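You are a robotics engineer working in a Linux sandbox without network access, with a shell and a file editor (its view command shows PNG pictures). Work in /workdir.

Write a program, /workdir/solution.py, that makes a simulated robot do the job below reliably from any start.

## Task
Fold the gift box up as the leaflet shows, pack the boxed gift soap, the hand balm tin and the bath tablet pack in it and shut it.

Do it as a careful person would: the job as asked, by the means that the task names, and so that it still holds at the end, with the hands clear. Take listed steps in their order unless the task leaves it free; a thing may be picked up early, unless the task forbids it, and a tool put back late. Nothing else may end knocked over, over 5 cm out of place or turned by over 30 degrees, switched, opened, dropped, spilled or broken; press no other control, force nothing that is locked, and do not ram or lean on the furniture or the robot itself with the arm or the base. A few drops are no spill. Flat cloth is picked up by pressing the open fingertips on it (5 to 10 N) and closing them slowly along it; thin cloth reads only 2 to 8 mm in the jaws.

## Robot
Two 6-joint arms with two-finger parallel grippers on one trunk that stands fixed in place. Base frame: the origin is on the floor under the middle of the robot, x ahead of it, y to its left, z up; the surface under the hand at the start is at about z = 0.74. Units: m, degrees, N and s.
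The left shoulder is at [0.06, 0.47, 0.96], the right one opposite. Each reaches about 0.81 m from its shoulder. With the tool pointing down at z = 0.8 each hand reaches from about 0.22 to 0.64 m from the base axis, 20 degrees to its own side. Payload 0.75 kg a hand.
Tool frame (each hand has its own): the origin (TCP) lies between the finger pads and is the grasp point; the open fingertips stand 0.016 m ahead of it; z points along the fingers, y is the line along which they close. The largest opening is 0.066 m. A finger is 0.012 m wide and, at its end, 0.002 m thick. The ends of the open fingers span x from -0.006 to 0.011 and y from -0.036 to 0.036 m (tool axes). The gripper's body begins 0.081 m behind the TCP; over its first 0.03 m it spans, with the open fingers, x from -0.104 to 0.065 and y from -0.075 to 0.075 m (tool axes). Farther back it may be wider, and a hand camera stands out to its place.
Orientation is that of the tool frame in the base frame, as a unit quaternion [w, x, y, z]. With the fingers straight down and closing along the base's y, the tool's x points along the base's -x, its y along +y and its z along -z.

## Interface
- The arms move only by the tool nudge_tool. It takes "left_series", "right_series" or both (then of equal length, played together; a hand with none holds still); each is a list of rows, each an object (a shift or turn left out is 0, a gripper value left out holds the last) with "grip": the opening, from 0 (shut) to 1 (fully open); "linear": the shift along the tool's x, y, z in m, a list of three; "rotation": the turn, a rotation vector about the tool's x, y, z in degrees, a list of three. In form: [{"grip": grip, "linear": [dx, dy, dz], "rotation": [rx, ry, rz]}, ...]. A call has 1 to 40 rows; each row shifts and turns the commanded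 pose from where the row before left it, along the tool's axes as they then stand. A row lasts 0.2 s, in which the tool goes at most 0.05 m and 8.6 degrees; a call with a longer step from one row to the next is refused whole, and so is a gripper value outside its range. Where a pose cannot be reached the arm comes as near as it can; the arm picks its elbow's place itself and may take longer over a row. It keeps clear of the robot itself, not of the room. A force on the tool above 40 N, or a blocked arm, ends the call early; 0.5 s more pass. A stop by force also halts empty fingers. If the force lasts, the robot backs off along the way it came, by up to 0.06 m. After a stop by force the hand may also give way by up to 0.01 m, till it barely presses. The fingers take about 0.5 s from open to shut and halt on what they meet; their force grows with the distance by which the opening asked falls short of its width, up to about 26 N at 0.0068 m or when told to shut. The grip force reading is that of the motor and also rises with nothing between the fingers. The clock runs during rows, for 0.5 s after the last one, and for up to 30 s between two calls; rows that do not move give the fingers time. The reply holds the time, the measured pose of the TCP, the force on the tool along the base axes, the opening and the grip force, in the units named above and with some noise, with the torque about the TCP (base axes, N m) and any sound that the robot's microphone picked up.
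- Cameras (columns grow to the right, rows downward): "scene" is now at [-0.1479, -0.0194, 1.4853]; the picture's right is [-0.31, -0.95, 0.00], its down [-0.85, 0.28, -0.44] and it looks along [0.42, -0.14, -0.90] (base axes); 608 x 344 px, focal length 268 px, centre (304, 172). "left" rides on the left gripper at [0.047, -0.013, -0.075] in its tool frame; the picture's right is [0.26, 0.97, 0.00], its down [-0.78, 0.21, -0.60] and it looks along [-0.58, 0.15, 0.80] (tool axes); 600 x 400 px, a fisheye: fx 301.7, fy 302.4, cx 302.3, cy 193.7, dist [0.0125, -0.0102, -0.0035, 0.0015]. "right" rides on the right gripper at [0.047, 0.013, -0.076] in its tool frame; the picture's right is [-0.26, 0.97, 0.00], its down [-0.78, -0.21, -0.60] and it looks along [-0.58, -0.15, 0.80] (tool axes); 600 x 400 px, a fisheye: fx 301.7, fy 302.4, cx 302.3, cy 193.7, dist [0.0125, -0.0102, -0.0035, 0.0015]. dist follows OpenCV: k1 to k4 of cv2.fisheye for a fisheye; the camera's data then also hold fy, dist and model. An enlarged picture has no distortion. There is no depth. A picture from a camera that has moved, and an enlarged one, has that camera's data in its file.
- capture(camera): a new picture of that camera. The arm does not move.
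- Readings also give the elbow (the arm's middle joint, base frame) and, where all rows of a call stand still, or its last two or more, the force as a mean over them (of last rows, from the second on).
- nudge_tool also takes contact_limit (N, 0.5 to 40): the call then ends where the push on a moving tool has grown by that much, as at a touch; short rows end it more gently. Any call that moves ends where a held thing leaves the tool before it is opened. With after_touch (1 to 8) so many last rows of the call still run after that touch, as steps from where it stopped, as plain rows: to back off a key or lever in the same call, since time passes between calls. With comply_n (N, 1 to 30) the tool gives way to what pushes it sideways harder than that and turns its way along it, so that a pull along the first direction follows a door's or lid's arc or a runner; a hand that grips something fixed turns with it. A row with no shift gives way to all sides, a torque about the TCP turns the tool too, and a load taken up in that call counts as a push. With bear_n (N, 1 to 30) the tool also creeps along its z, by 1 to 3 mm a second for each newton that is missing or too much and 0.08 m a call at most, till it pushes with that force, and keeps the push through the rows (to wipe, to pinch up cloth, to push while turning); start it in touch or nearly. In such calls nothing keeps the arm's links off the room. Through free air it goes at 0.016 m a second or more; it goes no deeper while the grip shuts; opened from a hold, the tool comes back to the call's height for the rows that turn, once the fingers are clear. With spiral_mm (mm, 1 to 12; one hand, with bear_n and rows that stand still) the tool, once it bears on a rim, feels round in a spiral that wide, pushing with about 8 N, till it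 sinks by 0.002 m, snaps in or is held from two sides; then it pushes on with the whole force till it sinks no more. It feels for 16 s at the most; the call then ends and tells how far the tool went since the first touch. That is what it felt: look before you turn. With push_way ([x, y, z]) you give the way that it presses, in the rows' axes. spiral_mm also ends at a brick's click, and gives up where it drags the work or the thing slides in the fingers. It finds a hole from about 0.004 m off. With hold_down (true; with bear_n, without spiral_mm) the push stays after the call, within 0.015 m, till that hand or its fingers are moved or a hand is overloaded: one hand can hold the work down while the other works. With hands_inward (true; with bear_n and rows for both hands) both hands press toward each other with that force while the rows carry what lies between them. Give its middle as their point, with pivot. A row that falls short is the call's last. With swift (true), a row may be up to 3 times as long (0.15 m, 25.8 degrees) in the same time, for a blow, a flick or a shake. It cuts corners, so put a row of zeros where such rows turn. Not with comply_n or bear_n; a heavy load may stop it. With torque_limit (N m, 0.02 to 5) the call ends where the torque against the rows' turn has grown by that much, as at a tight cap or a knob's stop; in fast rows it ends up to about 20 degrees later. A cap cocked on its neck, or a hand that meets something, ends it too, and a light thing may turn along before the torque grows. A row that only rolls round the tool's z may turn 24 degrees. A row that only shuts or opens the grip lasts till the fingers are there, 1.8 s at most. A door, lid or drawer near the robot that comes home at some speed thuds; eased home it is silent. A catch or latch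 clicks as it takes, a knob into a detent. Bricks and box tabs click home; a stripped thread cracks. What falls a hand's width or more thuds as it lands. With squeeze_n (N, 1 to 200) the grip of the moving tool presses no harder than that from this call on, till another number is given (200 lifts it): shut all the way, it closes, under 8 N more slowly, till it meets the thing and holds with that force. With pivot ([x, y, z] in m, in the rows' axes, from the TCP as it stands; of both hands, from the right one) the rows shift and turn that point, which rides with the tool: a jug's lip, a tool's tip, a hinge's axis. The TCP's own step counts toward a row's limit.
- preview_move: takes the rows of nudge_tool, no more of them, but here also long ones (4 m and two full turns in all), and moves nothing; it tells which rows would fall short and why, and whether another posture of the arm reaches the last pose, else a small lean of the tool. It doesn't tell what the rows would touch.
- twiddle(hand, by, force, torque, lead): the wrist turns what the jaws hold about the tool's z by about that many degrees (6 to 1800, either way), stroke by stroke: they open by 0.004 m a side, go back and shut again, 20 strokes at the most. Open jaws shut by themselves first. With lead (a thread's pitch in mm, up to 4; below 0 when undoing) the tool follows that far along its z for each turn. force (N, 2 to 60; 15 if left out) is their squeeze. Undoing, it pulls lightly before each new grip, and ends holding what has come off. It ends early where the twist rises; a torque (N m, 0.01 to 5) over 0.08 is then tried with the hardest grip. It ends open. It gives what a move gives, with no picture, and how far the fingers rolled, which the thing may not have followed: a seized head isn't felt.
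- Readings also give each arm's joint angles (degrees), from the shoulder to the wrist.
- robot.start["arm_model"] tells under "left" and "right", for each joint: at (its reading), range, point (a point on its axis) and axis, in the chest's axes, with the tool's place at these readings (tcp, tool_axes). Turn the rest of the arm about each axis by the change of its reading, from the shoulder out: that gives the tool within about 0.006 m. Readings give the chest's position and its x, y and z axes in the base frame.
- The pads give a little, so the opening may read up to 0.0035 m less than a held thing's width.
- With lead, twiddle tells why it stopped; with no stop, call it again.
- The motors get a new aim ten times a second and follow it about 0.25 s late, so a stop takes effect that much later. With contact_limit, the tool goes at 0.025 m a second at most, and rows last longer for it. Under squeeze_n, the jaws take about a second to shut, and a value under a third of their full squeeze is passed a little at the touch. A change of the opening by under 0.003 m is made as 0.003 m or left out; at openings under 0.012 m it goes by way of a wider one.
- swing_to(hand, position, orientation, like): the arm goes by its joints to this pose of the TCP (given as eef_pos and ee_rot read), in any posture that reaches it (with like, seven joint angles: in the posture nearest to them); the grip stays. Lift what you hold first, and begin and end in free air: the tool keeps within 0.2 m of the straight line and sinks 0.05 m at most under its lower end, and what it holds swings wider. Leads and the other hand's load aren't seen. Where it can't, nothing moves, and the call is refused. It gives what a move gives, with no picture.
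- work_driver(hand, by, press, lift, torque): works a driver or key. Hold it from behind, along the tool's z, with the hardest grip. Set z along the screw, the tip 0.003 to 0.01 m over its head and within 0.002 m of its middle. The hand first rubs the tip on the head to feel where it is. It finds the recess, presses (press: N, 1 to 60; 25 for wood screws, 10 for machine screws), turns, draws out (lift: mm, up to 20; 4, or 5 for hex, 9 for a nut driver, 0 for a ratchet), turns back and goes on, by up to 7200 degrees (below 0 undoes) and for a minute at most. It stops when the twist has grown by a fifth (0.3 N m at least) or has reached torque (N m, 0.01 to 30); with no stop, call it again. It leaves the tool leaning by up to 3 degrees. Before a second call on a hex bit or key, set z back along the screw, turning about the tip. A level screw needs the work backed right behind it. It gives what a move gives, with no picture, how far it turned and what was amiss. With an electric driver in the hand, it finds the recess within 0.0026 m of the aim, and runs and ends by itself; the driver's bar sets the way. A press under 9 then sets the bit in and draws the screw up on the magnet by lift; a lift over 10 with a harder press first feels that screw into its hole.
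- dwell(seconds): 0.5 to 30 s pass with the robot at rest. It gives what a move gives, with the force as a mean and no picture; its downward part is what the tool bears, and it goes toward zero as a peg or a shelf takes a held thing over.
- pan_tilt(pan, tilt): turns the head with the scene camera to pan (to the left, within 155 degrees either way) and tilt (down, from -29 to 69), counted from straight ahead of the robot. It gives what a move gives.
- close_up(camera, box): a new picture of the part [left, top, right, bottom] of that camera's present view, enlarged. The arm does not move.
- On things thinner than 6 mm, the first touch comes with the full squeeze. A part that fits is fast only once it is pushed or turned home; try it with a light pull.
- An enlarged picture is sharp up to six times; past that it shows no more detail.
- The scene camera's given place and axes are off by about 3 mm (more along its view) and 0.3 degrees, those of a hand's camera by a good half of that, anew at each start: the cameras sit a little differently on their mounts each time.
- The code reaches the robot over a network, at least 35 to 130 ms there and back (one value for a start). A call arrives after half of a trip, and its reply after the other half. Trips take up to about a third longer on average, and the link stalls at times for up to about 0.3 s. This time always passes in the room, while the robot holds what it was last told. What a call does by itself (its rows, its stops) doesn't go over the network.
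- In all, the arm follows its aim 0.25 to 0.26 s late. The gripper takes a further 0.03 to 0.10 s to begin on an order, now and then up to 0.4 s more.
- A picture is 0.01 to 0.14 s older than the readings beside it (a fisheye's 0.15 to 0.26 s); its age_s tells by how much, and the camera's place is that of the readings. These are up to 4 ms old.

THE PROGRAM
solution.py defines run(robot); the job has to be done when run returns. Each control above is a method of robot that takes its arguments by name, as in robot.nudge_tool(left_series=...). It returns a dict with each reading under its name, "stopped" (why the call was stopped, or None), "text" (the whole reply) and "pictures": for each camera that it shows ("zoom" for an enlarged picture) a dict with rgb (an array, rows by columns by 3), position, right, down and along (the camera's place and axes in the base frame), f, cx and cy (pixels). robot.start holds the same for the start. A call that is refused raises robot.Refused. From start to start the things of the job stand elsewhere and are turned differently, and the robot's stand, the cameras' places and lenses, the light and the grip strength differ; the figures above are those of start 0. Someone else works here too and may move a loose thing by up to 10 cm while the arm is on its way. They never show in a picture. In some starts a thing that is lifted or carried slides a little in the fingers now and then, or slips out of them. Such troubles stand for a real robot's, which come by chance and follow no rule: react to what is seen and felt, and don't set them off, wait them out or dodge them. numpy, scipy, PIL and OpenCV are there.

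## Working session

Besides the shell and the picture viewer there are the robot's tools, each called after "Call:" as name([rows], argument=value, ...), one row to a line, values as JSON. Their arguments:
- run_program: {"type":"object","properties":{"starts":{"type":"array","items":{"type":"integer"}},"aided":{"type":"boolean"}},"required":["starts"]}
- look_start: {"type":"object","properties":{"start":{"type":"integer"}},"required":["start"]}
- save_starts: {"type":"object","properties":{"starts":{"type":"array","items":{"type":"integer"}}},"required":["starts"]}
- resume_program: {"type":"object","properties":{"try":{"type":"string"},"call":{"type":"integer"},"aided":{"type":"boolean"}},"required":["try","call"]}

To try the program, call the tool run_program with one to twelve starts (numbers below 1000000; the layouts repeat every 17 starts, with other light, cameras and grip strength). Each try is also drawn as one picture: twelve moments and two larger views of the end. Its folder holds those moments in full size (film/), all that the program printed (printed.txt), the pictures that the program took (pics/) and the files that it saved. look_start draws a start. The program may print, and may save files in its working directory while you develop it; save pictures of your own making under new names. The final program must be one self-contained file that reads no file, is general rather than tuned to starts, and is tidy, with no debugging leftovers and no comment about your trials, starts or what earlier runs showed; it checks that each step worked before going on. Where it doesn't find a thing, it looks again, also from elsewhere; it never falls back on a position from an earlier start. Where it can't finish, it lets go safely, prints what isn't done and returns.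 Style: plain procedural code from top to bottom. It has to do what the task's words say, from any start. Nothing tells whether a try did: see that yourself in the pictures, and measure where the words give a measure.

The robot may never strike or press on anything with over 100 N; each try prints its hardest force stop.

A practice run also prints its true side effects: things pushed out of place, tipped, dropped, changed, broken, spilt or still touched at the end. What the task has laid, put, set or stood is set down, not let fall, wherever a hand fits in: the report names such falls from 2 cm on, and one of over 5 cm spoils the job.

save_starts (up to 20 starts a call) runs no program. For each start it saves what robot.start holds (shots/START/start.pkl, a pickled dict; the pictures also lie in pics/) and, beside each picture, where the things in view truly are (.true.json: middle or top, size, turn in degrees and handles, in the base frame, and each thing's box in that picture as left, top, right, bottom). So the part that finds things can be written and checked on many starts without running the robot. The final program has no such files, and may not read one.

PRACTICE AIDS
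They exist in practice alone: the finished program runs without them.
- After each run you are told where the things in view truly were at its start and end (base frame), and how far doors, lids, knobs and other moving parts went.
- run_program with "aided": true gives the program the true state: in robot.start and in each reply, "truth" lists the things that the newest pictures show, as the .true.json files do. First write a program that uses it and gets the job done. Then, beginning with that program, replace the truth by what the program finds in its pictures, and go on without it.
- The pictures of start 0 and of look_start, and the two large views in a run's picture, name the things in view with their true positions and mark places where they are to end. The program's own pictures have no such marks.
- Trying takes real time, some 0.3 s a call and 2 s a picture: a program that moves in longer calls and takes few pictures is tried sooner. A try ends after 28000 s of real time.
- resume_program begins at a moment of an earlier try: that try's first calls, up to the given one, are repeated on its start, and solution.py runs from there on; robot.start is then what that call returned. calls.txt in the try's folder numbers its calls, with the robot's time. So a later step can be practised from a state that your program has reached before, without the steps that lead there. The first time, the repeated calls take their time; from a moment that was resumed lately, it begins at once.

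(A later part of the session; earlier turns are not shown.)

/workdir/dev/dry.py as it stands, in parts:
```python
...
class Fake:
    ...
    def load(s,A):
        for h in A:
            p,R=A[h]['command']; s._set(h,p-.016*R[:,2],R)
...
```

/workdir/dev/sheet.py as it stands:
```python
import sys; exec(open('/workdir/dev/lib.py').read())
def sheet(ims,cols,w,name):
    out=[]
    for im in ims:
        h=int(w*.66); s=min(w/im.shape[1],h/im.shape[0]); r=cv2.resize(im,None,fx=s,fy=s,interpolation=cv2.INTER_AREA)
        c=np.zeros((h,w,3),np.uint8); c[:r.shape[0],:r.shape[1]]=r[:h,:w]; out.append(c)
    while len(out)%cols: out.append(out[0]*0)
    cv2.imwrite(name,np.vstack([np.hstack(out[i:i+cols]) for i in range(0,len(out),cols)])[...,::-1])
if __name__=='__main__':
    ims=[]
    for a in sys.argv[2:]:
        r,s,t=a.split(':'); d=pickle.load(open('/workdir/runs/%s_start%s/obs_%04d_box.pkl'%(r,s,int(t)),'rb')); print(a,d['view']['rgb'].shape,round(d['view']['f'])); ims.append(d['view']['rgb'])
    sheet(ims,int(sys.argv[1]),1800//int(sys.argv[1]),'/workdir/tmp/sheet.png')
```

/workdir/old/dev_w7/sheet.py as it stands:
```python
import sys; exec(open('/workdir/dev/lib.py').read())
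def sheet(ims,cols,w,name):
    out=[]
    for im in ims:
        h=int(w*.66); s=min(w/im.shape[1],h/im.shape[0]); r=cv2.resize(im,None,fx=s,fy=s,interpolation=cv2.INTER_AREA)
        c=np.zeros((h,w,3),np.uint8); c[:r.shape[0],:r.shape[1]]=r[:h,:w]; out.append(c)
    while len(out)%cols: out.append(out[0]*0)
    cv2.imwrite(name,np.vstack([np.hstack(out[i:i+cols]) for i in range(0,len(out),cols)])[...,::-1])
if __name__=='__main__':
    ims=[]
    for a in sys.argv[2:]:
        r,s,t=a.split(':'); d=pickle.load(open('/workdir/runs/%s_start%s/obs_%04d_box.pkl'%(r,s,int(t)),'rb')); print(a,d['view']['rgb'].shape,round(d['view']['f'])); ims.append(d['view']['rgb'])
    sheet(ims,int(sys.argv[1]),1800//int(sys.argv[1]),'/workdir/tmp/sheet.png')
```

```bash
cd /workdir && cat runs/082_*/printed.txt | sort | uniq -c; python3 - <<'E'
import glob,cv2,numpy as np,json
rows=[]
for r in sorted(glob.glob('runs/082_*')):
    f=sorted(glob.glob(r+'/pics/*_zoom.png'))
    fs=[json.load(open(p[:-3]+'json'))['f'] for p in f]
    lo=min(fs[-12:]); k=max(i for i in range(len(f)) if abs(fs[i]-lo)<5)
    ims=[cv2.resize(cv2.imread(p),(304,172)) for p in (f[k-1],f[-1])]
    cv2.putText(ims[0],r[14:],(5,25),0,.7,(0,0,255),2); rows.append(np.hstack(ims))
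cv2.imwrite('tmp/sheet.png',np.vstack([np.hstack(rows[i:i+3]) for i in range(0,12,3)]))
r='runs/082_start1000'
f=sorted(glob.glob(r+'/pics/*_zoom.png'))
ims=[]
for p in f[6:54]:
    im=cv2.resize(cv2.imread(p),(304,172)); cv2.putText(im,p[-12:-9],(5,25),0,.7,(0,0,255),2); ims.append(im)
cv2.imwrite('tmp/sheet2.png',np.vstack([np.hstack(ims[i:i+6]) for i in range(0,48,6)]))
for r in sorted(glob.glob('runs/08[12]_*')):
    print(r[5:], 'hand pics', [p.split('/')[-1][:5] for p in sorted(glob.glob(r+'/pics/*_right.png')+glob.glob(r+'/pics/*_left.png')) if int(p.split('/')[-1][:3])>35])
E
```

```text
     12 The gift box is folded, packed and shut.
081_start114 hand pics ['045_r', '068_r', '551_r', '570_r', '587_r']
081_start115 hand pics ['045_r', '063_r', '553_r', '574_r', '597_r']
081_start116 hand pics ['045_r', '068_r', '091_l', '116_r', '617_r', '640_r', '660_r']
081_start117 hand pics ['046_r', '067_r', '090_r', '574_r', '595_r', '617_r']
081_start118 hand pics ['045_r', '065_r', '075_r', '542_r', '565_r', '584_r']
081_start119 hand pics ['046_r', '065_r', '090_r', '518_r', '541_r', '560_r']
081_start120 hand pics ['045_r', '067_r', '545_r', '565_r', '588_r']
081_start121 hand pics ['045_r', '527_r', '549_r', '568_r']
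081_start122 hand pics ['045_r', '066_r', '547_r', '569_r', '592_r']
081_start123 hand pics ['044_r', '065_r', '521_r', '544_r', '566_r']
081_start124 hand pics ['045_r', '064_r', '087_r', '547_r', '568_r', '589_r']
081_start129 hand pics ['045_r', '070_r', '095_r', '569_r', '592_r', '611_r']
082_start1000 hand pics ['046_r', '068_r', '094_l', '119_r', '136_r', '670_r', '689_r', '704_r', '727_r']
082_start125 hand pics ['045_r', '069_r', '094_l', '119_r', '553_r', '576_r', '598_r']
082_start126 hand pics ['045_r', '068_r', '606_r', '626_r', '649_r']
082_start127 hand pics ['044_r', '066_r', '513_r', '521_r', '541_r', '562_r']
082_start128 hand pics ['045_r', '514_r', '533_r', '573_r', '578_r']
082_start130 hand pics ['045_r', '066_r', '088_r', '551_r', '571_r', '593_r']
082_start2004 hand pics ['045_r', '065_r', '086_r', '586_r', '608_r', '622_r', '644_r']
082_start30008 hand pics ['045_r', '070_r', '550_r', '570_r', '593_r']
082_start400011 hand pics ['045_r', '070_r', '087_l', '111_r', '562_r', '585_r', '607_r']
082_start555556 hand pics ['045_r', '067_r', '566_r', '586_r', '608_r']
082_start700005 hand pics ['045_r', '063_r', '565_r', '587_r', '609_r']
082_start987653 hand pics ['045_r', '065_r', '523_r', '543_r', '566_r']
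```

View /workdir/tmp/sheet.png

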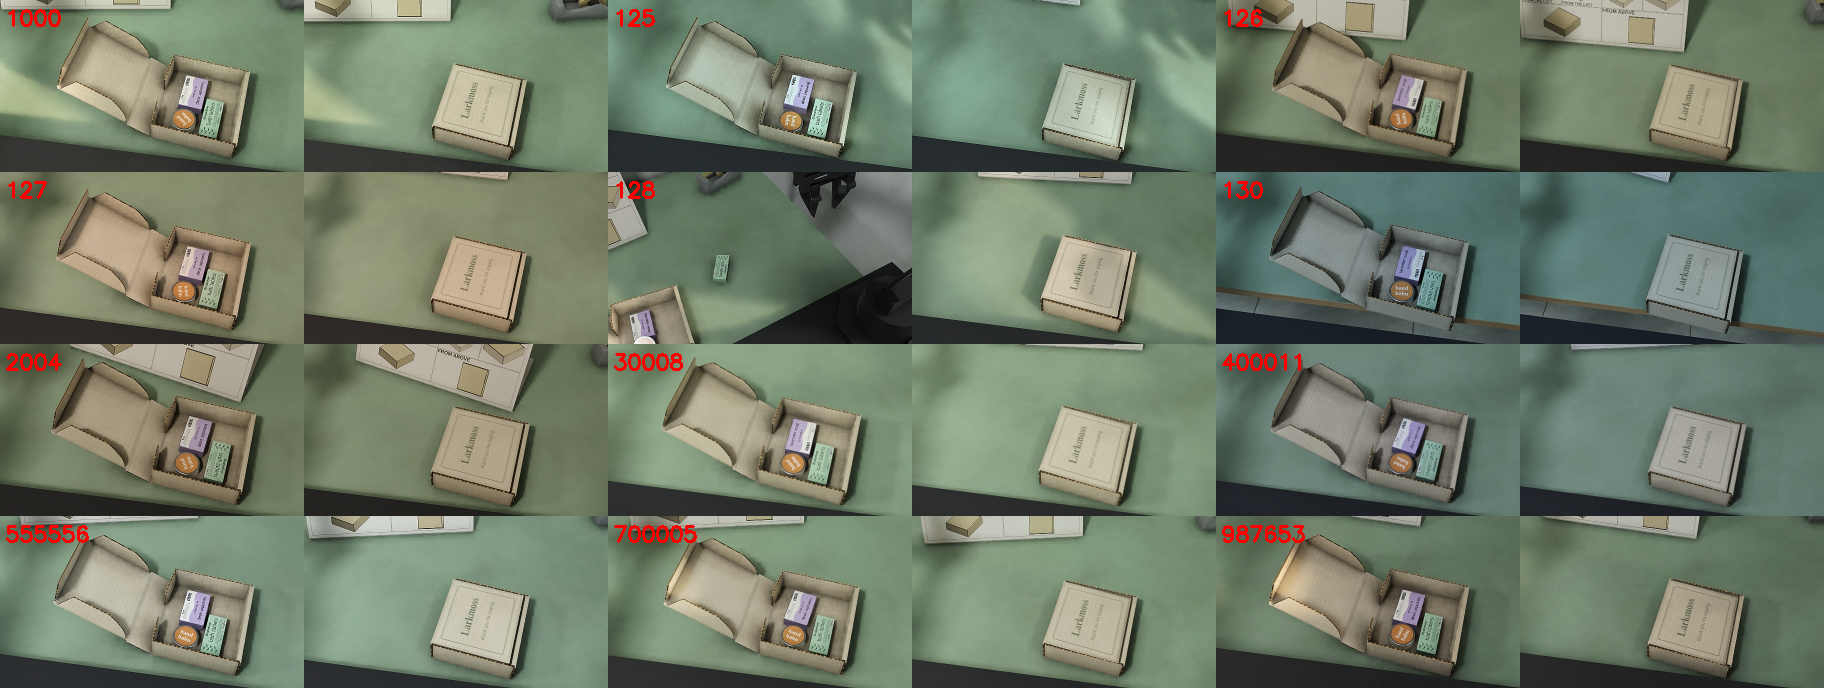

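View /workdir/tmp/sheet2.png

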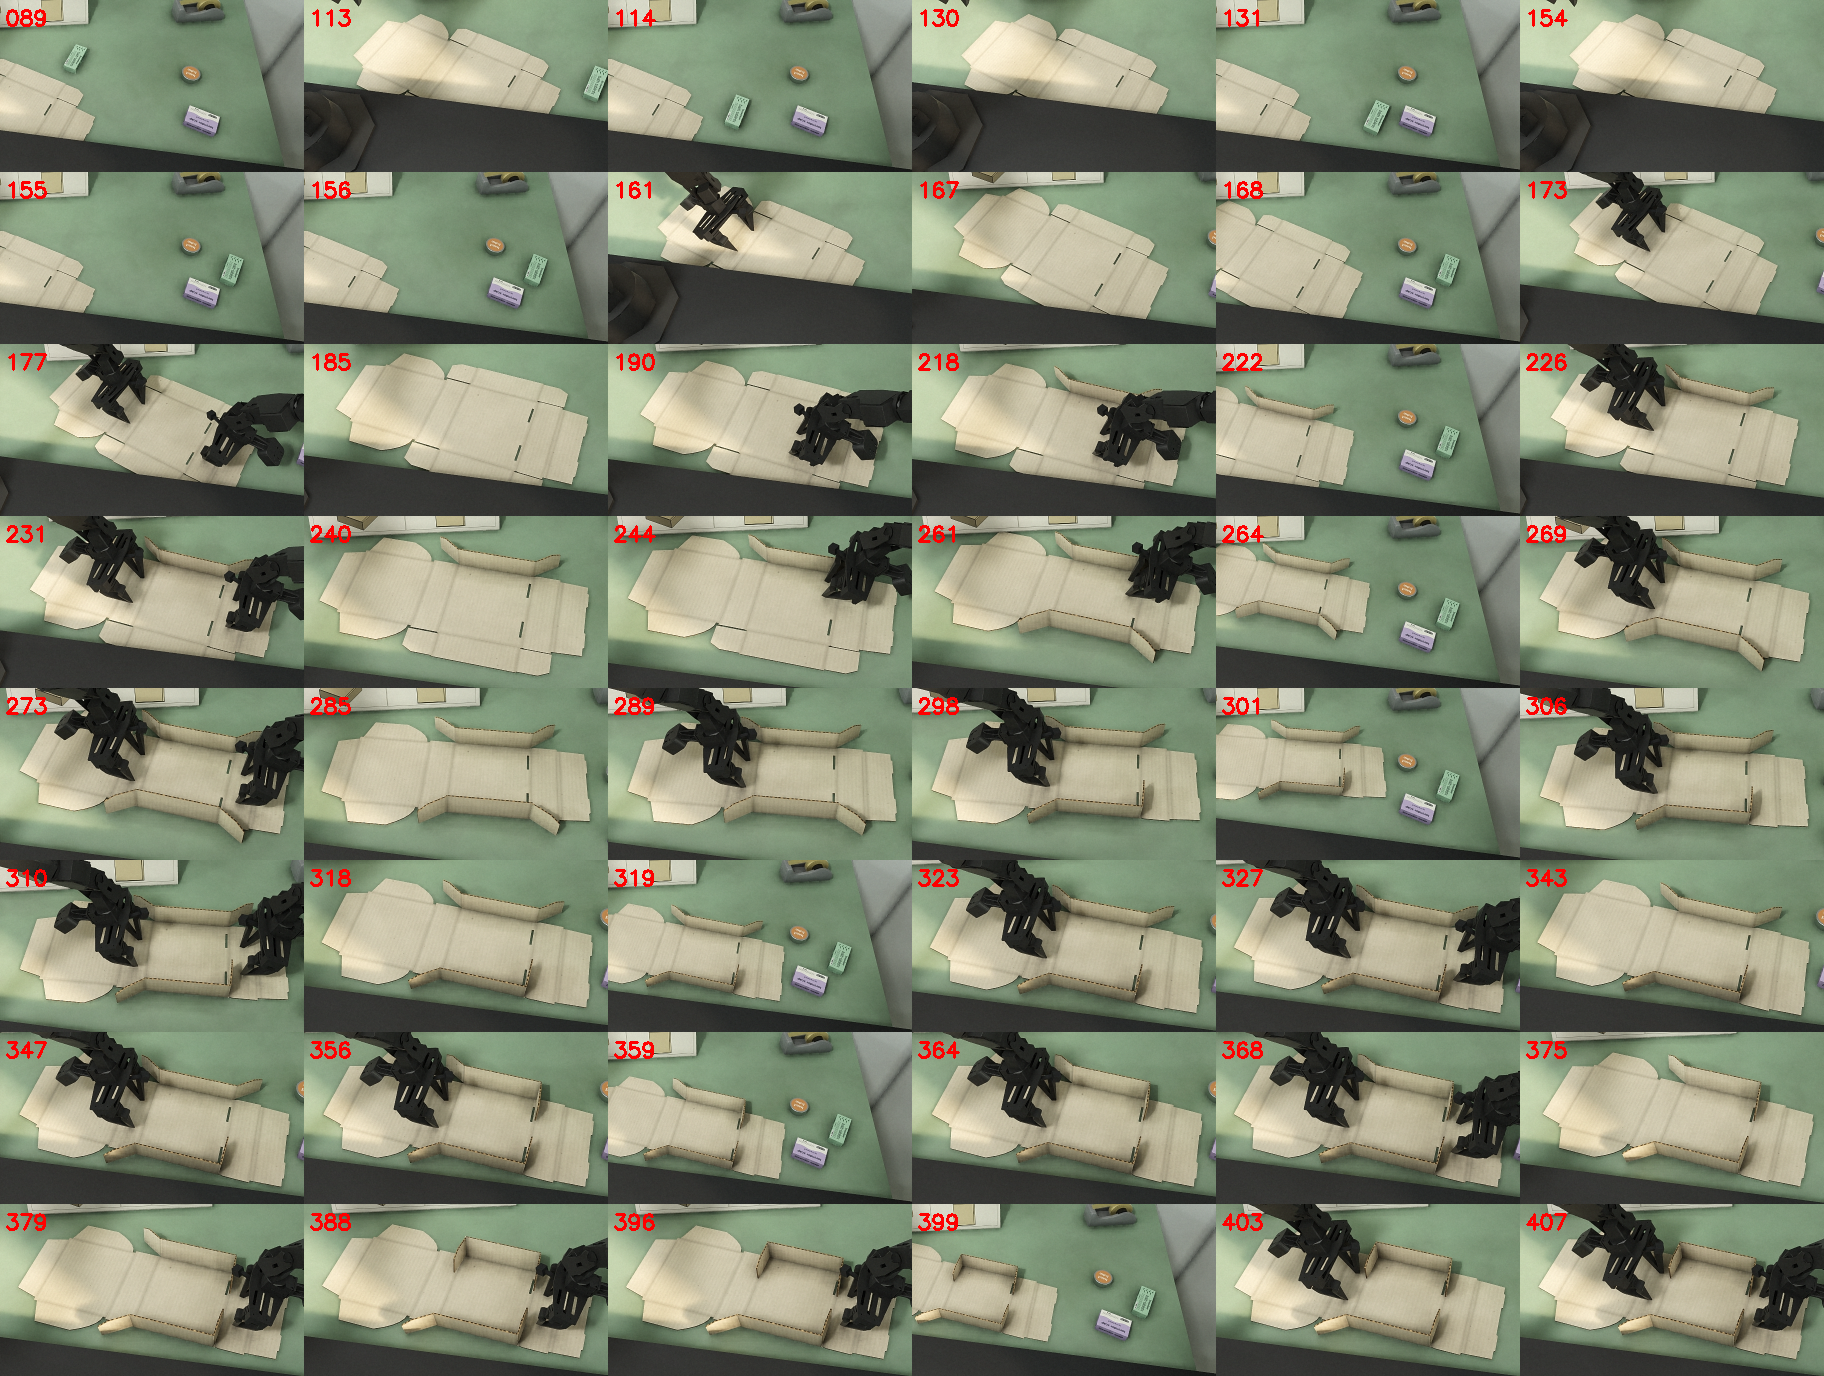

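```bash
cd /workdir && python3 - <<'E'
import glob,cv2,numpy as np,json
def edge(p,ys=(0.16,0.25,0.33,0.40)):
    j=json.load(open(p[:-3]+'json')); im=cv2.imread(p).astype('f4')+4; g=np.log(im[...,1])-.6*np.log(im[...,2])-.4*np.log(im[...,0]); g=cv2.GaussianBlur(g,(0,0),1)
    A=np.c_[j['right'],j['down'],j['along']]; out=[]
    for y in ys:
        x=np.arange(.66,.44,-.001); d=(np.c_[x,np.full_like(x,y),np.full_like(x,.74)]-j['position'])@A
        u,v=j['cx']+j['f']*d[:,0]/d[:,2],j['cy']+j['f']*d[:,1]/d[:,2]
        s=cv2.remap(g,u.astype('f4')[None],v.astype('f4')[None],1,borderValue=np.nan)[0]
        k=np.flatnonzero((s[:-1]<.09)&(s[1:]>=.09)); k2=np.flatnonzero((s[:-1]>=.09)&(s[1:]<.09))
        out.append('%s/%s'%('%.0f'%(1000*x[k[0]]) if len(k) else '-','%.0f'%(1000*x[k2[0]]) if len(k2) else '-'))
    return out
for n in (156,167,168,185,190,218,222,240,261,264,285,301,318,319,375,396,399):
    print(n,edge('runs/082_start1000/pics/%03d_zoom.png'%n))
for r,a,b in (('082_start1000',0,0),):
    f=sorted(glob.glob('runs/%s/pics/*_zoom.png'%r))
    for p in f[54:]:
        e=edge(p)
        if json.load(open(p[:-3]+'json'))['f']<720: print(p[-12:-9],e)
E
grep -n "HAND_BODY =" -A6 dev/room.py; grep -n "^PARK" -A3 dev/*.py
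for s in 082_start1000 082_start2004 082_start127 082_start128 081_start118; do echo $s; awk '$4=="capture"{printf "\n[%s] ",$1} $1>30{printf "%s ",substr($4,1,1)}' runs/$s/calls.txt | cut -c1-70; echo; done
```

```text
156 ['619/660', '577/-', '561/-', '-/-']
167 ['616/611', '577/544', '561/526', '602/595']
168 ['618/660', '577/544', '561/-', '-/-']
185 ['-/497', '-/487', '-/514', '-/471']
190 ['595/497', '577/487', '561/514', '546/471']
218 ['595/473', '577/473', '561/503', '546/459']
222 ['618/654', '577/473', '561/-', '-/-']
240 ['616/611', '577/548', '560/527', '600/598']
261 ['616/611', '577/558', '561/532', '601/597']
264 ['618/610', '577/558', '561/-', '-/-']
285 ['617/611', '576/532', '561/473', '601/597']
301 ['618/659', '577/532', '561/-', '-/-']
318 ['-/481', '-/504', '-/450', '-/-']
319 ['618/659', '577/504', '562/-', '-/-']
375 ['595/498', '577/499', '560/515', '545/466']
396 ['595/490', '576/498', '561/515', '546/465']
399 ['618/610', '577/499', '561/-', '-/-']
482 ['618/660', '577/531', '561/-', '-/-']
516 ['618/611', '-/-', '-/-', '-/-']
545 ['626/631', '592/573', '-/-', '-/-']
576 ['660/630', '592/474', '581/-', '-/-']
605 ['627/629', '592/568', '581/556', '-/-']
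643 ['660/630', '-/-', '581/-', '-/-']
665 ['627/630', '592/527', '581/-', '-/-']
685 ['627/630', '592/527', '581/-', '-/-']
700 ['627/630', '592/526', '581/-', '-/-']
723 ['605/620', '592/527', '581/-', '-/-']
742 ['627/630', '592/527', '581/-', '-/-']
5:HAND_BODY = np.array([(x, y * side, z) for side in (1, -1) for x, y, z in (
6-    (4, 38, 0), (4, 60, -70), (-30, 75, -90), (32, 75, -90), (-30, 75, -127), (32, 75, -127), (65, 28, -85),
7-    (65, 28, -108), (-115, 23, -105), (-115, 23, -155), (32, 32, -235), (-32, 32, -235))]) / 1000
8-FINGERS = np.array([(4 + (7 + 0.27 * up) * x, (38 + 0.4 * up) * y, -up) for up in range(0, 90, 11)
9-                    for x in (1, -1) for y in (1, -1)]) / 1000
10-ROOM = {}
11-STRETCHED = 38.0    # degrees: the elbow's angle at the end of the useful reach
dev/setup.py:11:PARK = {hand: (np.array([0.29, -0.45 * MIRROR[hand], 0.98]), posture(0, 0, 0)) for hand in HANDS}
dev/setup.py-12-
dev/setup.py-13-
dev/setup.py-14-def measure_blank(robot):
082_start1000

[4] 
[8] 
[11] 
[14] 
[17] 
[21] 
[24] 
[27] 
[30] s c p 
[34] c c s n d 
[39] c n n n n n n n n n n n s c c s n d 
[57] c n n n n n n n n n n n n n n s c c s n d 
[78] c n n n n n n n n n n n n n n s c c s n d 
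[99] c n n n n n n n s c c s n d 
[113] c n n n n n n n n n n n n n n s c c c s n n c n n n s c c s n n 
[610] c n n n n c n n n n n n n s c c s n d 
[629] c n n n n n d n n s c c s n d 
[644] c n n n n n n n c n n n n n n n s c c s n d 
[666] c n n n n c n n n n n n n s c c s n c n s n n n n n s n c s n n 

082_start2004

[4] 
[8] 
[11] 
[14] 
[17] 
[21] 
[24] 
[27] 
[30] s c p 
[34] c c s n d 
[39] c n n n n n n n n n n s c c s n d 
[56] c n n n n n n n n n n s c c s n d 
[73] c n n n n n n n n n n n n n n s c c c s n n c s n n c n n n n n n
[531] c n n n n n n n c n n n n n n n s c c s n d 
[553] c n n n n n n s c c s n d 
[566] c n n n n n n n c n n n n n n n s c c s n d 
[588] c n n n n c n n n n n n n s c c s n c n s n n n n n s n c s n n 

082_start127

[4] 
[8] 
[11] 
[14] 
[17] 
[21] 
[24] 
[27] 
[30] s c p 
[34] c c s n d 
[39] c n n n n n n n n n n n s c c s n d 
[57] c n n n n n n n n n n n n s c c c s n n c s n n c n n n n n n n s
[461] c n s c c s n d 
[469] c n n n n n n c n n n n n s c c s n d 
[488] c n n n n n n c n n n n n n n s c c s n d 
[509] c n n n n c n n n n n s c c s n c n s n n n n n s n c s n n n n 

082_start128

[4] 
[8] 
[11] 
[14] 
[17] 
[21] 
[24] 
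[27] 
[30] s c p 
[34] c c s n d 
[39] c n n n n n n n n n n n n n s c c c s n n c s n n c n n n n n n n
[462] c n n n n n n c n n n n n s c c s n d 
[481] c n n n n n n n c n n n n n s c c p 
[499] c c p 
[502] c p 
[504] c c p 
[507] c p 
[509] c c p 
[512] c p 
[514] c c p 
[517] c s d 
[520] c s s n d 
[525] c n n n n c n n n n n n n s c c s n c n s n n n n n s n c s n n 

081_start118

[4] 
[8] 
[11] 
[14] 
[17] 
[21] 
[24] 
[27] 
[30] s c p 
[34] c c s n d 
[39] c n n n n n n n n n n s c c s n d 
[56] c n s c c s n d 
[64] c n n n n n n n n n n s c c s n n c s n n n n n n d n n n d n n n
[489] c n n n n n n n c n n n n n n n s c c s n d 
[511] c n n n n c n n n n n n n s c c s n d 
[530] c n n n n n n n c n n n n n n n s c c s n c n s n n n n n s n c 
```

```bash
cd /workdir && md5sum solution.py old/final_b.py && wc -l solution.py && ls && ls -d runs/082* 2>/dev/null | head -20; cat dev/pics.py | head -40
```

```text
a76c3454d03a1317799652c752cbbe8b  solution.py
a76c3454d03a1317799652c752cbbe8b  old/final_b.py
1996 solution.py
__pycache__
dev
final
mk
old
pics
runs
shots
solution.py
start0
tmp
runs/082_start1000
runs/082_start125
runs/082_start126
runs/082_start127
runs/082_start128
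runs/082_start130
runs/082_start2004
runs/082_start30008
runs/082_start400011
runs/082_start555556
runs/082_start700005
runs/082_start987653
import sys,glob
a=sys.argv; __name__='x'; exec(open('/workdir/dev/sheet.py').read())
ims=[]
for n in a[3:]:
    im=cv2.imread(glob.glob('/workdir/runs/%s/pics/%s_*.png'%(a[2],n))[0])[...,::-1].copy(); cv2.putText(im,n,(5,25),0,.8,(255,0,0),2); ims.append(im)
sheet(ims,int(a[1]),1800//int(a[1]),'/workdir/tmp/sheet.png')
```

```bash
cd /workdir && grep -nE "open\(|imwrite|\.save|pickle|truth|start [0-9]|trial|debug|TODO" solution.py | head -20; grep -n "print(" solution.py; grep -n "^def " solution.py | wc -l
```

```text
1991:                print('Trouble with %s: %s' % (what, trouble))
1994:            print('Not done: ' + ', '.join(what for what, _ in STEPS[number:]))
1996:    print('The gift box is folded, packed and shut.')
178
```

```bash
cd /workdir && sed -n 1,520p solution.py
```

```text
"""Folds the gift box as its leaflet shows, packs the soap, the tin and the tablets in it and shuts it.

The robot first calibrates its arms and cameras on the flat blank. Then one hand holds the card down while the other
folds the sides, the ears, the front wall, the back wall, the wings and the flap, each past its angle, as card springs
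back. After every move a model of the box is fitted to a new picture, and what has not worked is done again.
"""
import re
from contextlib import suppress

import cv2
import numpy as np
from scipy.spatial.transform import Rotation

# ---------------------------------------------------------------- kinematics
HANDS = ('left', 'right')
MIRROR = {'left': -1.0, 'right': 1.0}
UPPER_ARM, FOREARM, WRIST_TO_TCP, TCP_TO_TIP = np.hypot(0.3, 0.05955), 0.3, 0.2, 0.016
ELBOW_SET = np.degrees(np.arctan2(0.05955, 0.3))
LOW = np.array([-175., -104., 2., -175., 10., -175.])
HIGH = np.array([175., 70., 178., 175., 126., 175.])
FLANGE = np.array([[0., 0., 1.], [0., 1., 0.], [-1., 0., 0.]])
EX, EY, EZ = np.eye(3)


def unit(v):
    v = np.asarray(v, float)
    return v / np.linalg.norm(v)


def cos_sin(degrees):
    return np.cos(np.radians(degrees)), np.sin(np.radians(degrees))


def turn(axis, degrees):
    x, y, z = unit(axis)
    k = np.array([[0, -z, y], [z, 0, -x], [-y, x, 0]])
    a = np.radians(degrees)
    return np.eye(3) + np.sin(a) * k + (1 - np.cos(a)) * k @ k


def rx(degrees):
    c, s = cos_sin(degrees)
    return np.array([[1, 0, 0], [0, c, -s], [0, s, c]])


def ry(degrees):
    c, s = cos_sin(degrees)
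    return np.array([[c, 0, s], [0, 1, 0], [-s, 0, c]])


def rz(degrees):
    c, s = cos_sin(degrees)
    return np.array([[c, -s, 0], [s, c, 0], [0, 0, 1]])


def shoulder(hand):
    return np.array([0.06, -0.47 * MIRROR[hand], 0.96])


def links(hand, q):
    """Elbow, wrist, fingertip and tool axes for six joint angles."""
    m = MIRROR[hand]
    base = rz(m * q[0])
    elbow = shoulder(hand) + UPPER_ARM * base @ ry(q[1] + ELBOW_SET)[:, 2]
    fore = base @ ry(q[1] + q[2] - 90)
    wrist = elbow + FOREARM * fore[:, 0]
    axes = fore @ rx(m * q[3]) @ ry(q[4]) @ rx(m * q[5]) @ FLANGE
    return elbow, wrist, wrist + (WRIST_TO_TCP + TCP_TO_TIP) * axes[:, 2], axes


def forward(hand, q):
    return links(hand, q)[2:]


def inverse(hand, tip, axes):
    """Joint angles (elbow up, wrist bent down) for a fingertip pose, or None beyond the arm's length."""
    m = MIRROR[hand]
    d = tip - (WRIST_TO_TCP + TCP_TO_TIP) * axes[:, 2] - shoulder(hand)
    span = np.linalg.norm(d)
    if not 0.08 < span < UPPER_ARM + FOREARM:
        return None
    azimuth = np.degrees(np.arctan2(d[1], d[0]))
    slope = np.degrees(np.arcsin(d[2] / span))
    at_shoulder = np.degrees(np.arccos((UPPER_ARM ** 2 + span ** 2 - FOREARM ** 2) / (2 * UPPER_ARM * span)))
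    at_wrist = np.degrees(np.arccos((FOREARM ** 2 + span ** 2 - UPPER_ARM ** 2) / (2 * FOREARM * span)))
    q1 = 90 - slope - at_shoulder - ELBOW_SET
    pitch = at_wrist - slope
    w = (rz(azimuth) @ ry(pitch)).T @ axes @ FLANGE.T
    q4 = np.degrees(np.arccos(np.clip(w[0, 0], -1, 1)))
    q3 = np.degrees(np.arctan2(w[1, 0], -w[2, 0]))
    q5 = np.degrees(np.arctan2(w[0, 1], w[0, 2]))
    return np.array([m * azimuth, q1, pitch + 90 - q1, m * q3, q4, m * q5])


def to_quat(axes):
    x, y, z, w = Rotation.from_matrix(axes).as_quat()
    return [float(w), float(x), float(y), float(z)]


def from_quat(q):
    return Rotation.from_quat([q[1], q[2], q[3], q[0]]).as_matrix()


def rotvec(axes):
    return np.degrees(Rotation.from_matrix(axes).as_rotvec())


def from_rotvec(degrees):
    return Rotation.from_rotvec(np.radians(degrees)).as_matrix()


def read_joints(hand, reply):
    axes = from_quat(reply[hand + '_ee_rot'])
    return inverse(hand, np.array(reply[hand + '_eef_pos']) + TCP_TO_TIP * axes[:, 2], axes)


# ---------------------------------------------------------------- moving the arms
FRICTION = np.array([0.29, 0.62, 0.50, 0.15, 0.15, 0.33])    # degrees by which a moving joint trails
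STIFFNESS = np.radians([84., 265., 227., 40., 70., 10.4])    # N m for each degree of a joint's give
ROW_SHIFT, ROW_TURN = 0.048, 8.3
TABLE = 0.74
ARM = {hand: {'offset': np.zeros(6), 'drag': np.zeros(6), 'trim': np.zeros(6)} for hand in HANDS}
LAST = {}
CLICKS = []


class Trouble(Exception):
    pass


def sag(hand, q):
    """Degrees by which gravity pulls each joint past its command."""
    elbow, wrist, _, axes = links(hand, q)
    m = MIRROR[hand]
    out = rz(m * q[0])[:, 0]
    fore = rz(m * q[0]) @ ry(q[1] + q[2] - 90)
    a, b, c = (elbow - shoulder(hand)) @ out, (wrist - elbow) @ out, 0.1 * axes[:, 2] @ out
    g = np.cross(0.1 * axes[:, 2], -EZ)
    return np.array([0, 2.2 * a + 1.3 * b + 1.35 * c + 0.24, 1.03 * b + 0.57 * c + 0.33,
                     8.3 * m * g @ fore[:, 0], 3.7 * g @ (fore @ rx(m * q[3]))[:, 1], 0])


def note(reply):
    LAST.clear()
    LAST.update(reply)
    for hand in HANDS:
        ARM[hand]['q'] = read_joints(hand, reply)
    for sounds in re.findall(r'heard: (.*)', reply['text']):
        CLICKS.extend([reply['time_s']] * sounds.count('click'))
    return reply


def wait(robot, seconds):
    note(robot.dwell(seconds=seconds))


def where(hand):
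    """True fingertip and tool axes."""
    return forward(hand, ARM[hand]['q'] + ARM[hand]['offset'])


def pose(tip, axes, grip=None, push=(0, 0, 0)):
    """Where the fingertips are to be, the opening (0 to 1, None keeps it) and the force that they are to exert."""
    return np.array(tip, float), axes, grip, np.array(push, float)


def goal(hand):
    """The pose that the hand was last sent to."""
    return ARM[hand]['goal']


def levers(hand, q):
    """How the fingertip moves with each joint, in m a radian."""
    tip = forward(hand, q)[0]
    return np.array([(forward(hand, q + 0.01 * e)[0] - tip) / np.radians(0.01) for e in np.eye(6)])


def joints_for(hand, tip, axes):
    q = inverse(hand, tip, axes)
    if q is None or np.any(q < LOW - 4) or np.any(q > HIGH + 2):
        raise Trouble('the %s hand cannot reach %s' % (hand, np.round(tip, 3).tolist()))
    return q - ARM[hand]['offset']


def take_stock(hand):
    """A stop makes the pose that the hand has its command, from which it then sags a little."""
    arm, q = ARM[hand], ARM[hand]['q']
    arm.update(command=forward(hand, q - 0.6 * sag(hand, q)), aim=q, drag=np.zeros(6), trim=np.zeros(6),
               goal=pose(*where(hand), arm['goal'][2] if 'goal' in arm else 1.0))


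def swing(robot, hand, tip, axes):
    arm, q = ARM[hand], joints_for(hand, tip, axes)
    drag = np.sign(q - arm['q'])
    led = q - sag(hand, q) + FRICTION * drag
    command = forward(hand, led)
    stopped = note(robot.swing_to(hand=hand, position=(command[0] - TCP_TO_TIP * command[1][:, 2]).tolist(),
                                  orientation=to_quat(command[1]), like=np.insert(led, 2, 0.0).tolist()))['stopped']
    if stopped:
        take_stock(hand)
        raise Trouble(stopped)
    arm.update(command=command, aim=q, drag=drag, trim=np.zeros(6), goal=pose(tip, axes, goal(hand)[2]))


def rows_to(hand, tip, axes, count):
    """Rows that take the hand's command to this pose."""
    tip0, axes0 = ARM[hand]['command']
    shift = (tip - TCP_TO_TIP * axes[:, 2]) - (tip0 - TCP_TO_TIP * axes0[:, 2])
    spin = rotvec(axes0.T @ axes)
    ARM[hand]['command'] = (tip, axes)
    return [{'linear': ((axes0 @ from_rotvec(spin * k / count)).T @ shift / count).tolist(),
             'rotation': (spin / count).tolist(), 'grip': float(goal(hand)[2])} for k in range(count)]


def play(robot, options=None, carrying=False, **paths):
    """Follow poses, one a row, leading each joint by its friction, its sag and its give under the push."""
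    joints = {hand: [joints_for(hand, *step[:2]) for step in path] for hand, path in paths.items()}
    series, reached = {hand: [] for hand in paths}, []
    for k in range(max(len(path) for path in paths.values())):
        commands, count = {}, 1
        for hand, path in paths.items():
            arm, q = ARM[hand], joints[hand][min(k, len(path) - 1)]
            tip, axes, grip, push = path[min(k, len(path) - 1)]
            aim = q + (levers(hand, q) @ push / STIFFNESS if push.any() else 0)
            arm['drag'] = np.clip(arm['drag'] + (q - arm['aim']) / 0.1, -1, 1)
            arm['aim'], arm['goal'] = q, (tip, axes, goal(hand)[2] if grip is None else grip, push)
            tip, axes = commands[hand] = forward(hand, aim - sag(hand, q) + FRICTION * arm['drag'] + arm['trim'])
            tip0, axes0 = arm['command']
            shift = np.linalg.norm(tip - tip0 - TCP_TO_TIP * (axes[:, 2] - axes0[:, 2]))
            count = max(count, int(np.ceil(max(shift / ROW_SHIFT, np.linalg.norm(rotvec(axes0.T @ axes)) / ROW_TURN))))
        for hand in paths:
            series[hand] += rows_to(hand, *commands[hand], count)
        reached += [k] * count
    for first in range(0, len(reached), 40):
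        rows = {hand + '_series': rows[first:first + 40] for hand, rows in series.items()}
        reply = note(robot.nudge_tool(**rows, **(options or {})))
        stopped = reply['stopped'] or ''.join(re.findall(r'.*out of reach.*', reply['text']))
        if stopped:
            for hand in paths:
                take_stock(hand)
            row = re.search(r'row (\d+)', stopped)
            if carrying or 'left the tool' not in stopped or not row:
                raise Trouble(stopped)
            # Card that gives way between the jaws reads as a lost load: go on from that row.
            k = reached[min(first + int(row[1]), len(reached)) - 1]
            return play(robot, options, **{hand: path[min(k, len(path) - 1):] for hand, path in paths.items()})


def line(start, end, step=0.03, spin=7.0):
    """Poses along the straight way between two poses."""
    way = rotvec(start[1].T @ end[1])
    count = max(1, int(np.ceil(max(np.linalg.norm(end[0] - start[0]) / step, np.linalg.norm(way) / spin,
                                   np.linalg.norm((end[3] - start[3]) * [1, 1, 0.4]) / 2.0))))
    return [(start[0] + (end[0] - start[0]) * k / count, start[1] @ from_rotvec(way * k / count), end[2],
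             start[3] + (end[3] - start[3]) * k / count) for k in range(1, count + 1)]


def route(hand, poses, step=0.03, spin=7.0):
    path = [goal(hand)]
    for target in poses:
        path += line(path[-1], pose(*target), step, spin)
    return path[1:]


def move(robot, hand, *poses, step=0.03, carrying=False, **options):
    play(robot, options, carrying, **{hand: route(hand, poses, step)})


def settle(robot, hand, within=0.001, carrying=False):
    """In free air, take out what is left between the hand and its goal."""
    arm = ARM[hand]
    for _ in range(3):
        if np.linalg.norm(where(hand)[0] - goal(hand)[0]) < within:
            break
        miss = arm['aim'] - arm['q']
        arm['trim'] = np.clip(arm['trim'] + np.where(miss * arm['drag'] > 0, miss, 0), -0.4, 0.4)
        arm['drag'] = np.where(np.abs(miss) > 0.08, np.sign(miss), arm['drag'])
        play(robot, None, carrying, **{hand: [goal(hand)]})


def insist(robot, hand, way, most, within=0.0015):
    """Push harder along this way, up to so many newtons, till the fingertips have got to their goal."""
    for _ in range(4):
        tip, axes, grip, push = goal(hand)
        short = (tip - where(hand)[0]) @ way
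        if abs(short) < within or (short > 0 and push @ way >= most - 0.1):
            break
        give = np.radians(1) * np.sum((levers(hand, ARM[hand]['q']) @ way) ** 2 / STIFFNESS)
        move(robot, hand, (tip, axes, grip, push + way * min(short / give, most - push @ way)))


# ---------------------------------------------------------------- the blank
# Box frame: origin under the middle of the floor, x to the right side, y to the lid. Sizes in mm, on the flat blank.
CARD = 3.0


def mirrored(points):
    return [(-x, y) for x, y in reversed(points)]


def both_halves(points):
    return points + mirrored(points)


def blank_panels():
    """name: (parent, hinge point, hinge axis, outline); a positive turn about the axis folds the panel up."""
    panels = {
        'floor': (None, (0, 0), (1, 0), both_halves([(86.5, -81.6), (86.5, 81.6)])),
        'front': ('floor', (0, -81.6), (-1, 0), both_halves([(87.5, -134.6), (87.5, -81.6)])),
        'top': ('front', (0, -134.6), (-1, 0), both_halves([(84, -141.3), (84, -134.6)])),
        'inner': ('top', (0, -141.3), (-1, 0), both_halves([(29, -192), (32, -195), (63, -195), (66, -192),
                                                            (81, -192), (84, -141.3)])),
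        'back': ('floor', (0, 81.6), (1, 0), both_halves([(86.5, 81.6), (86.5, 134.5)])),
        'lid': ('back', (0, 134.5), (1, 0), both_halves([(82.3, 134.5), (82.3, 288)])),
        'flap': ('lid', (0, 288), (1, 0), both_halves([(77.5, 288), (65.7, 333)]))}
    side = [(86.5, -78.5), (139.3, -78.5), (139.3, 78.5), (86.5, 78.5)]
    ear = [(90, 78.5), (137.6, 78.5), (137.6, 118), (128, 138.3), (90, 138.3)]
    wing = [(82.3, 141.5), (92, 143.5), (101.5, 149), (110, 158), (118.5, 172), (126.7, 190.5), (126.7, 264),
            (82.3, 281)]
    for name, s, flip in (('right', 1, list), ('left', -1, mirrored)):
        panels[name] = ('floor', (86.5 * s, 0), (0, -s), flip(side))
        panels[name + ' back ear'] = (name, (0, 78.2), (1, 0), flip(ear))
        panels[name + ' front ear'] = (name, (0, -78.2), (-1, 0), flip([(x, -y) for x, y in reversed(ear)]))
        panels[name + ' wing'] = ('lid', (82.1 * s, 0), (0, -s), flip(wing))
    return panels


PANELS = blank_panels()
BOX = {'x': 0.0, 'y': 0.0, 'yaw': 0.0, **{name: 0.0 for name in PANELS if name != 'floor'}}


def panel_frames(box):
    """name: (turn, shift) that take flat blank coordinates (mm, z from the card's middle) to the base frame (m)."""
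    frames = {'floor': (rz(box['yaw']) / 1000, np.array([box['x'], box['y'], TABLE + CARD / 2000]))}
    for name, (parent, point, axis, _) in PANELS.items():
        if parent:
            spin, shift = frames[parent]
            fold = rx(axis[0] * box[name]) if axis[0] else ry(axis[1] * box[name])
            point = np.array([*point, 0.0])
            frames[name] = (spin @ fold, shift + spin @ (point - fold @ point))
    return frames


def panel_corners(box, z=0.0):
    """name: the panel's corners in the base frame, so many mm off the card's middle."""
    return {name: np.c_[PANELS[name][3], np.full(len(PANELS[name][3]), z)] @ spin.T + shift
            for name, (spin, shift) in panel_frames(box).items()}


def box_outline(box):
    """Points along the edges of all panels."""
    return np.vstack([corners + (np.roll(corners, -1, 0) - corners) * k
                      for corners in panel_corners(box).values() for k in (0, 0.25, 0.5, 0.75)])


def at(x, y, z):
    """A point given in mm in the box frame, in the base frame."""
    return np.array([BOX['x'], BOX['y'], TABLE]) + rz(BOX['yaw']) @ np.array([x, y, z]) / 1000


def in_box(point):
    return rz(-BOX['yaw']) @ (point - at(0, 0, 0)) * 1000


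def blank_mask(scale, yaw, size):
    """The flat blank seen from above, in a square picture around the floor's middle."""
    mask = np.zeros((size, size), np.uint8)
    for _, _, _, outline in PANELS.values():
        points = np.array(outline) @ rz(yaw)[:2, :2].T / 1000 * scale + (size - 1) / 2
        cv2.fillPoly(mask, [np.round(points * 16).astype(np.int32)], 1, shift=4)
    return mask


def blank_rim():
    """Points along the flat blank's outer edge, with their outward directions."""
    mask = cv2.morphologyEx(blank_mask(1000, 0, 801), cv2.MORPH_CLOSE, np.ones((7, 7), np.uint8))
    points, outward = [], []
    for _, _, _, outline in PANELS.values():
        for a, b in zip(np.array(outline, float), np.roll(np.array(outline, float), -1, 0)):
            count = int(np.linalg.norm(b - a) / 6)
            normal = unit([(b - a)[1], -(b - a)[0]])
            for k in range(count):
                point = a + (b - a) * (k + 0.5) / count
                if not any(mask[tuple(np.round(point + normal * d + 400).astype(int)[::-1])] for d in (3, 8)):
                    points.append([*point, CARD / 2])
                    outward.append([*normal, 0])
    return np.array(points), np.array(outward)


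# ---------------------------------------------------------------- cameras
MOUNT = {camera: np.zeros(6) for camera in HANDS + ('scene',)}    # mm and degrees, in the camera's own axes
SCENE = {}


def make_view(picture, camera):
    u, _, vt = np.linalg.svd(np.c_[picture['right'], picture['down'], picture['along']])
    rgb = cv2.GaussianBlur(picture['rgb'].astype(np.float32), (0, 0), 0.8) + 4
    log = np.log(rgb)
    return dict(picture, camera=camera, axes=u @ vt, q=ARM[camera]['q'] if camera in HANDS else None,
                light=log.mean(2), green=log[..., 1] - 0.6 * log[..., 0] - 0.4 * log[..., 2],
                warm=log[..., 0] - log[..., 2], red=log[..., 0] - log[..., 1])


def look(robot, camera):
    if camera in HANDS:
        wait(robot, 0.5)
    return make_view(robot.capture(camera=camera)['pictures'][camera], camera)


def camera_pose(view, offset=None, mount=None):
    """Where the camera truly was."""
    camera, place, axes = view['camera'], view['position'], view['axes']
    mount = MOUNT[camera] if mount is None else mount
    place, axes = place + axes @ mount[:3] / 1000, axes @ rx(mount[3]) @ ry(mount[4]) @ rz(mount[5])
    if camera in HANDS:
        read_tip, read_axes = forward(camera, view['q'])
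        tip, true_axes = forward(camera, view['q'] + (ARM[camera]['offset'] if offset is None else offset))
        error = true_axes @ read_axes.T
        place, axes = tip + error @ (place - read_tip), error @ axes
    return place, axes


def project(view, points, pose=None):
    place, axes = pose or camera_pose(view)
    d = (points - place) @ axes
    if view.get('model') == 'fisheye':
        r = np.hypot(d[..., 0], d[..., 1]) + 1e-9
        t = np.arctan2(r, d[..., 2])
        scale = t * np.polyval([*view['dist'][::-1], 1], np.minimum(t, 1.4) ** 2) / r
    else:
        scale = 1 / np.maximum(d[..., 2], 1e-3)
    return np.stack([view['cx'] - 0.5 + view['f'] * d[..., 0] * scale,
                     view['cy'] - 0.5 + view.get('fy', view['f']) * d[..., 1] * scale], -1)


def sample(image, pixels):
    pixels = np.clip(pixels, -10, 5000).astype(np.float32)
    return cv2.remap(image, pixels[..., 0], pixels[..., 1], cv2.INTER_LINEAR, borderValue=float('nan'))


def turn_head(robot, pan=8, tilt=52):
    note(robot.pan_tilt(pan=pan, tilt=tilt))
    SCENE['view'] = look(robot, 'scene')


def zoom(robot, points, margin=6):
    """An enlarged scene picture that holds these points."""
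    view = SCENE['view']
    pixels = project(view, np.array(points))
    width, height = 2 * round(view['cx']), 2 * round(view['cy'])
    low = np.clip(pixels.min(0) - margin, 0, [width - 20, height - 20])
    high = np.clip(pixels.max(0) + margin, low + 20, [width, height])
    reply = robot.close_up(camera='scene', box=[int(v) for v in (*low, *high)])
    return make_view(reply['pictures']['zoom'], 'scene')


GRID = 0.002
GRID_X, GRID_Y = np.meshgrid(np.arange(-0.1, 0.95, GRID), np.arange(-0.75, 0.95, GRID))


def from_above(view, height):
    """The view's light, green and warm maps laid on a level plane."""
    pixels = project(view, np.dstack([GRID_X, GRID_Y, np.full_like(GRID_X, height)]))
    return [sample(view[name], pixels) for name in ('light', 'green', 'warm')]


def table_colour(light, green):
    """The table's typical lightness and greenness."""
    near = (GRID_X > 0.25) & (GRID_X < 0.6) & (np.abs(GRID_Y) < 0.5) & (light > np.log(45))
    table = near & (green > np.percentile(green[near], 25) + 0.06)
    return np.median(light[table]), np.median(green[table])


def view_table(view):
    """The table's light, green and warm in this view: those of its greener pixels."""
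    maps = np.stack([view[key][::3, ::3].ravel() for key in ('light', 'green', 'warm')])
    maps = maps[:, maps[0] > np.percentile(maps[0], 90) - 1.0]
    return np.median(maps[:, maps[1] > np.percentile(maps[1], 90) - 0.07], axis=1)


def find_blank(view):
    """Match the blank's outline, card within and table around; returns how well it fits (0 to 1)."""
    light, green, _ = from_above(view, TABLE + CARD / 1000)
    table_light, table_green = table_colour(light, green)
    seen = light > table_light - 0.8
    card = np.where(seen, np.clip((table_green - 0.09 - green) / 0.04, -1, 1), 0).astype(np.float32)[::2, ::2]
    best = (-1,)
    for yaw in range(-180, 180, 3):
        mask = blank_mask(0.5 / GRID, yaw, 181)
        kernel = np.ones((9, 9), np.uint8)
        inner, outer = mask - cv2.erode(mask, kernel), cv2.dilate(mask, kernel) - mask
        pattern = (0.3 * mask / mask.sum() + 0.2 * inner / inner.sum() - 0.5 * outer / outer.sum()).astype(np.float32)
        _, score, _, (i, j) = cv2.minMaxLoc(cv2.matchTemplate(card, pattern, cv2.TM_CCORR))
        best = max(best, (score, GRID_X[0, 2 * (i + 90)], GRID_Y[2 * (j + 90), 0], yaw))
    BOX.update(x=best[1], y=best[2], yaw=float(best[3]))
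    return best[0]


# ---------------------------------------------------------------- calibration on the flat blank
RIM, RIM_OUT = blank_rim()
OFFSET_SPREAD = np.array([1.0, 1.0, 1.2, 2.5, 2.5, 3.0])
MOUNT_SPREAD = {'left': np.repeat([1.5, 0.2], 3), 'right': np.repeat([1.5, 0.2], 3),
                'scene': np.array([3, 3, 6, 0.3, 0.3, 0.3])}


def rim_points(x, y, yaw, points):
    return points @ rz(yaw).T / 1000 + [x, y, TABLE + CARD / 2000]


def match_rim(view, place, reach):
    """For each rim point, the nearest card-to-table edge across it: (indices, pixels, directions)."""
    pose = camera_pose(view)
    pixels, ahead, beside = (project(view, rim_points(*place, RIM + d), pose)
                             for d in (0, RIM_OUT, np.cross(RIM_OUT, EZ)))
    along = (beside - pixels) / (np.linalg.norm(beside - pixels, axis=1, keepdims=True) + 1e-9)
    across = along[:, ::-1] * [1, -1]
    across *= np.sign(np.sum(across * (ahead - pixels), 1, keepdims=True))
    steps = np.arange(-reach - 4, reach + 4.1, 0.5)
    ray = pixels[:, None] + across[:, None] * steps[:, None]
    light, green = sample(view['light'], ray), sample(view['green'], ray)
```

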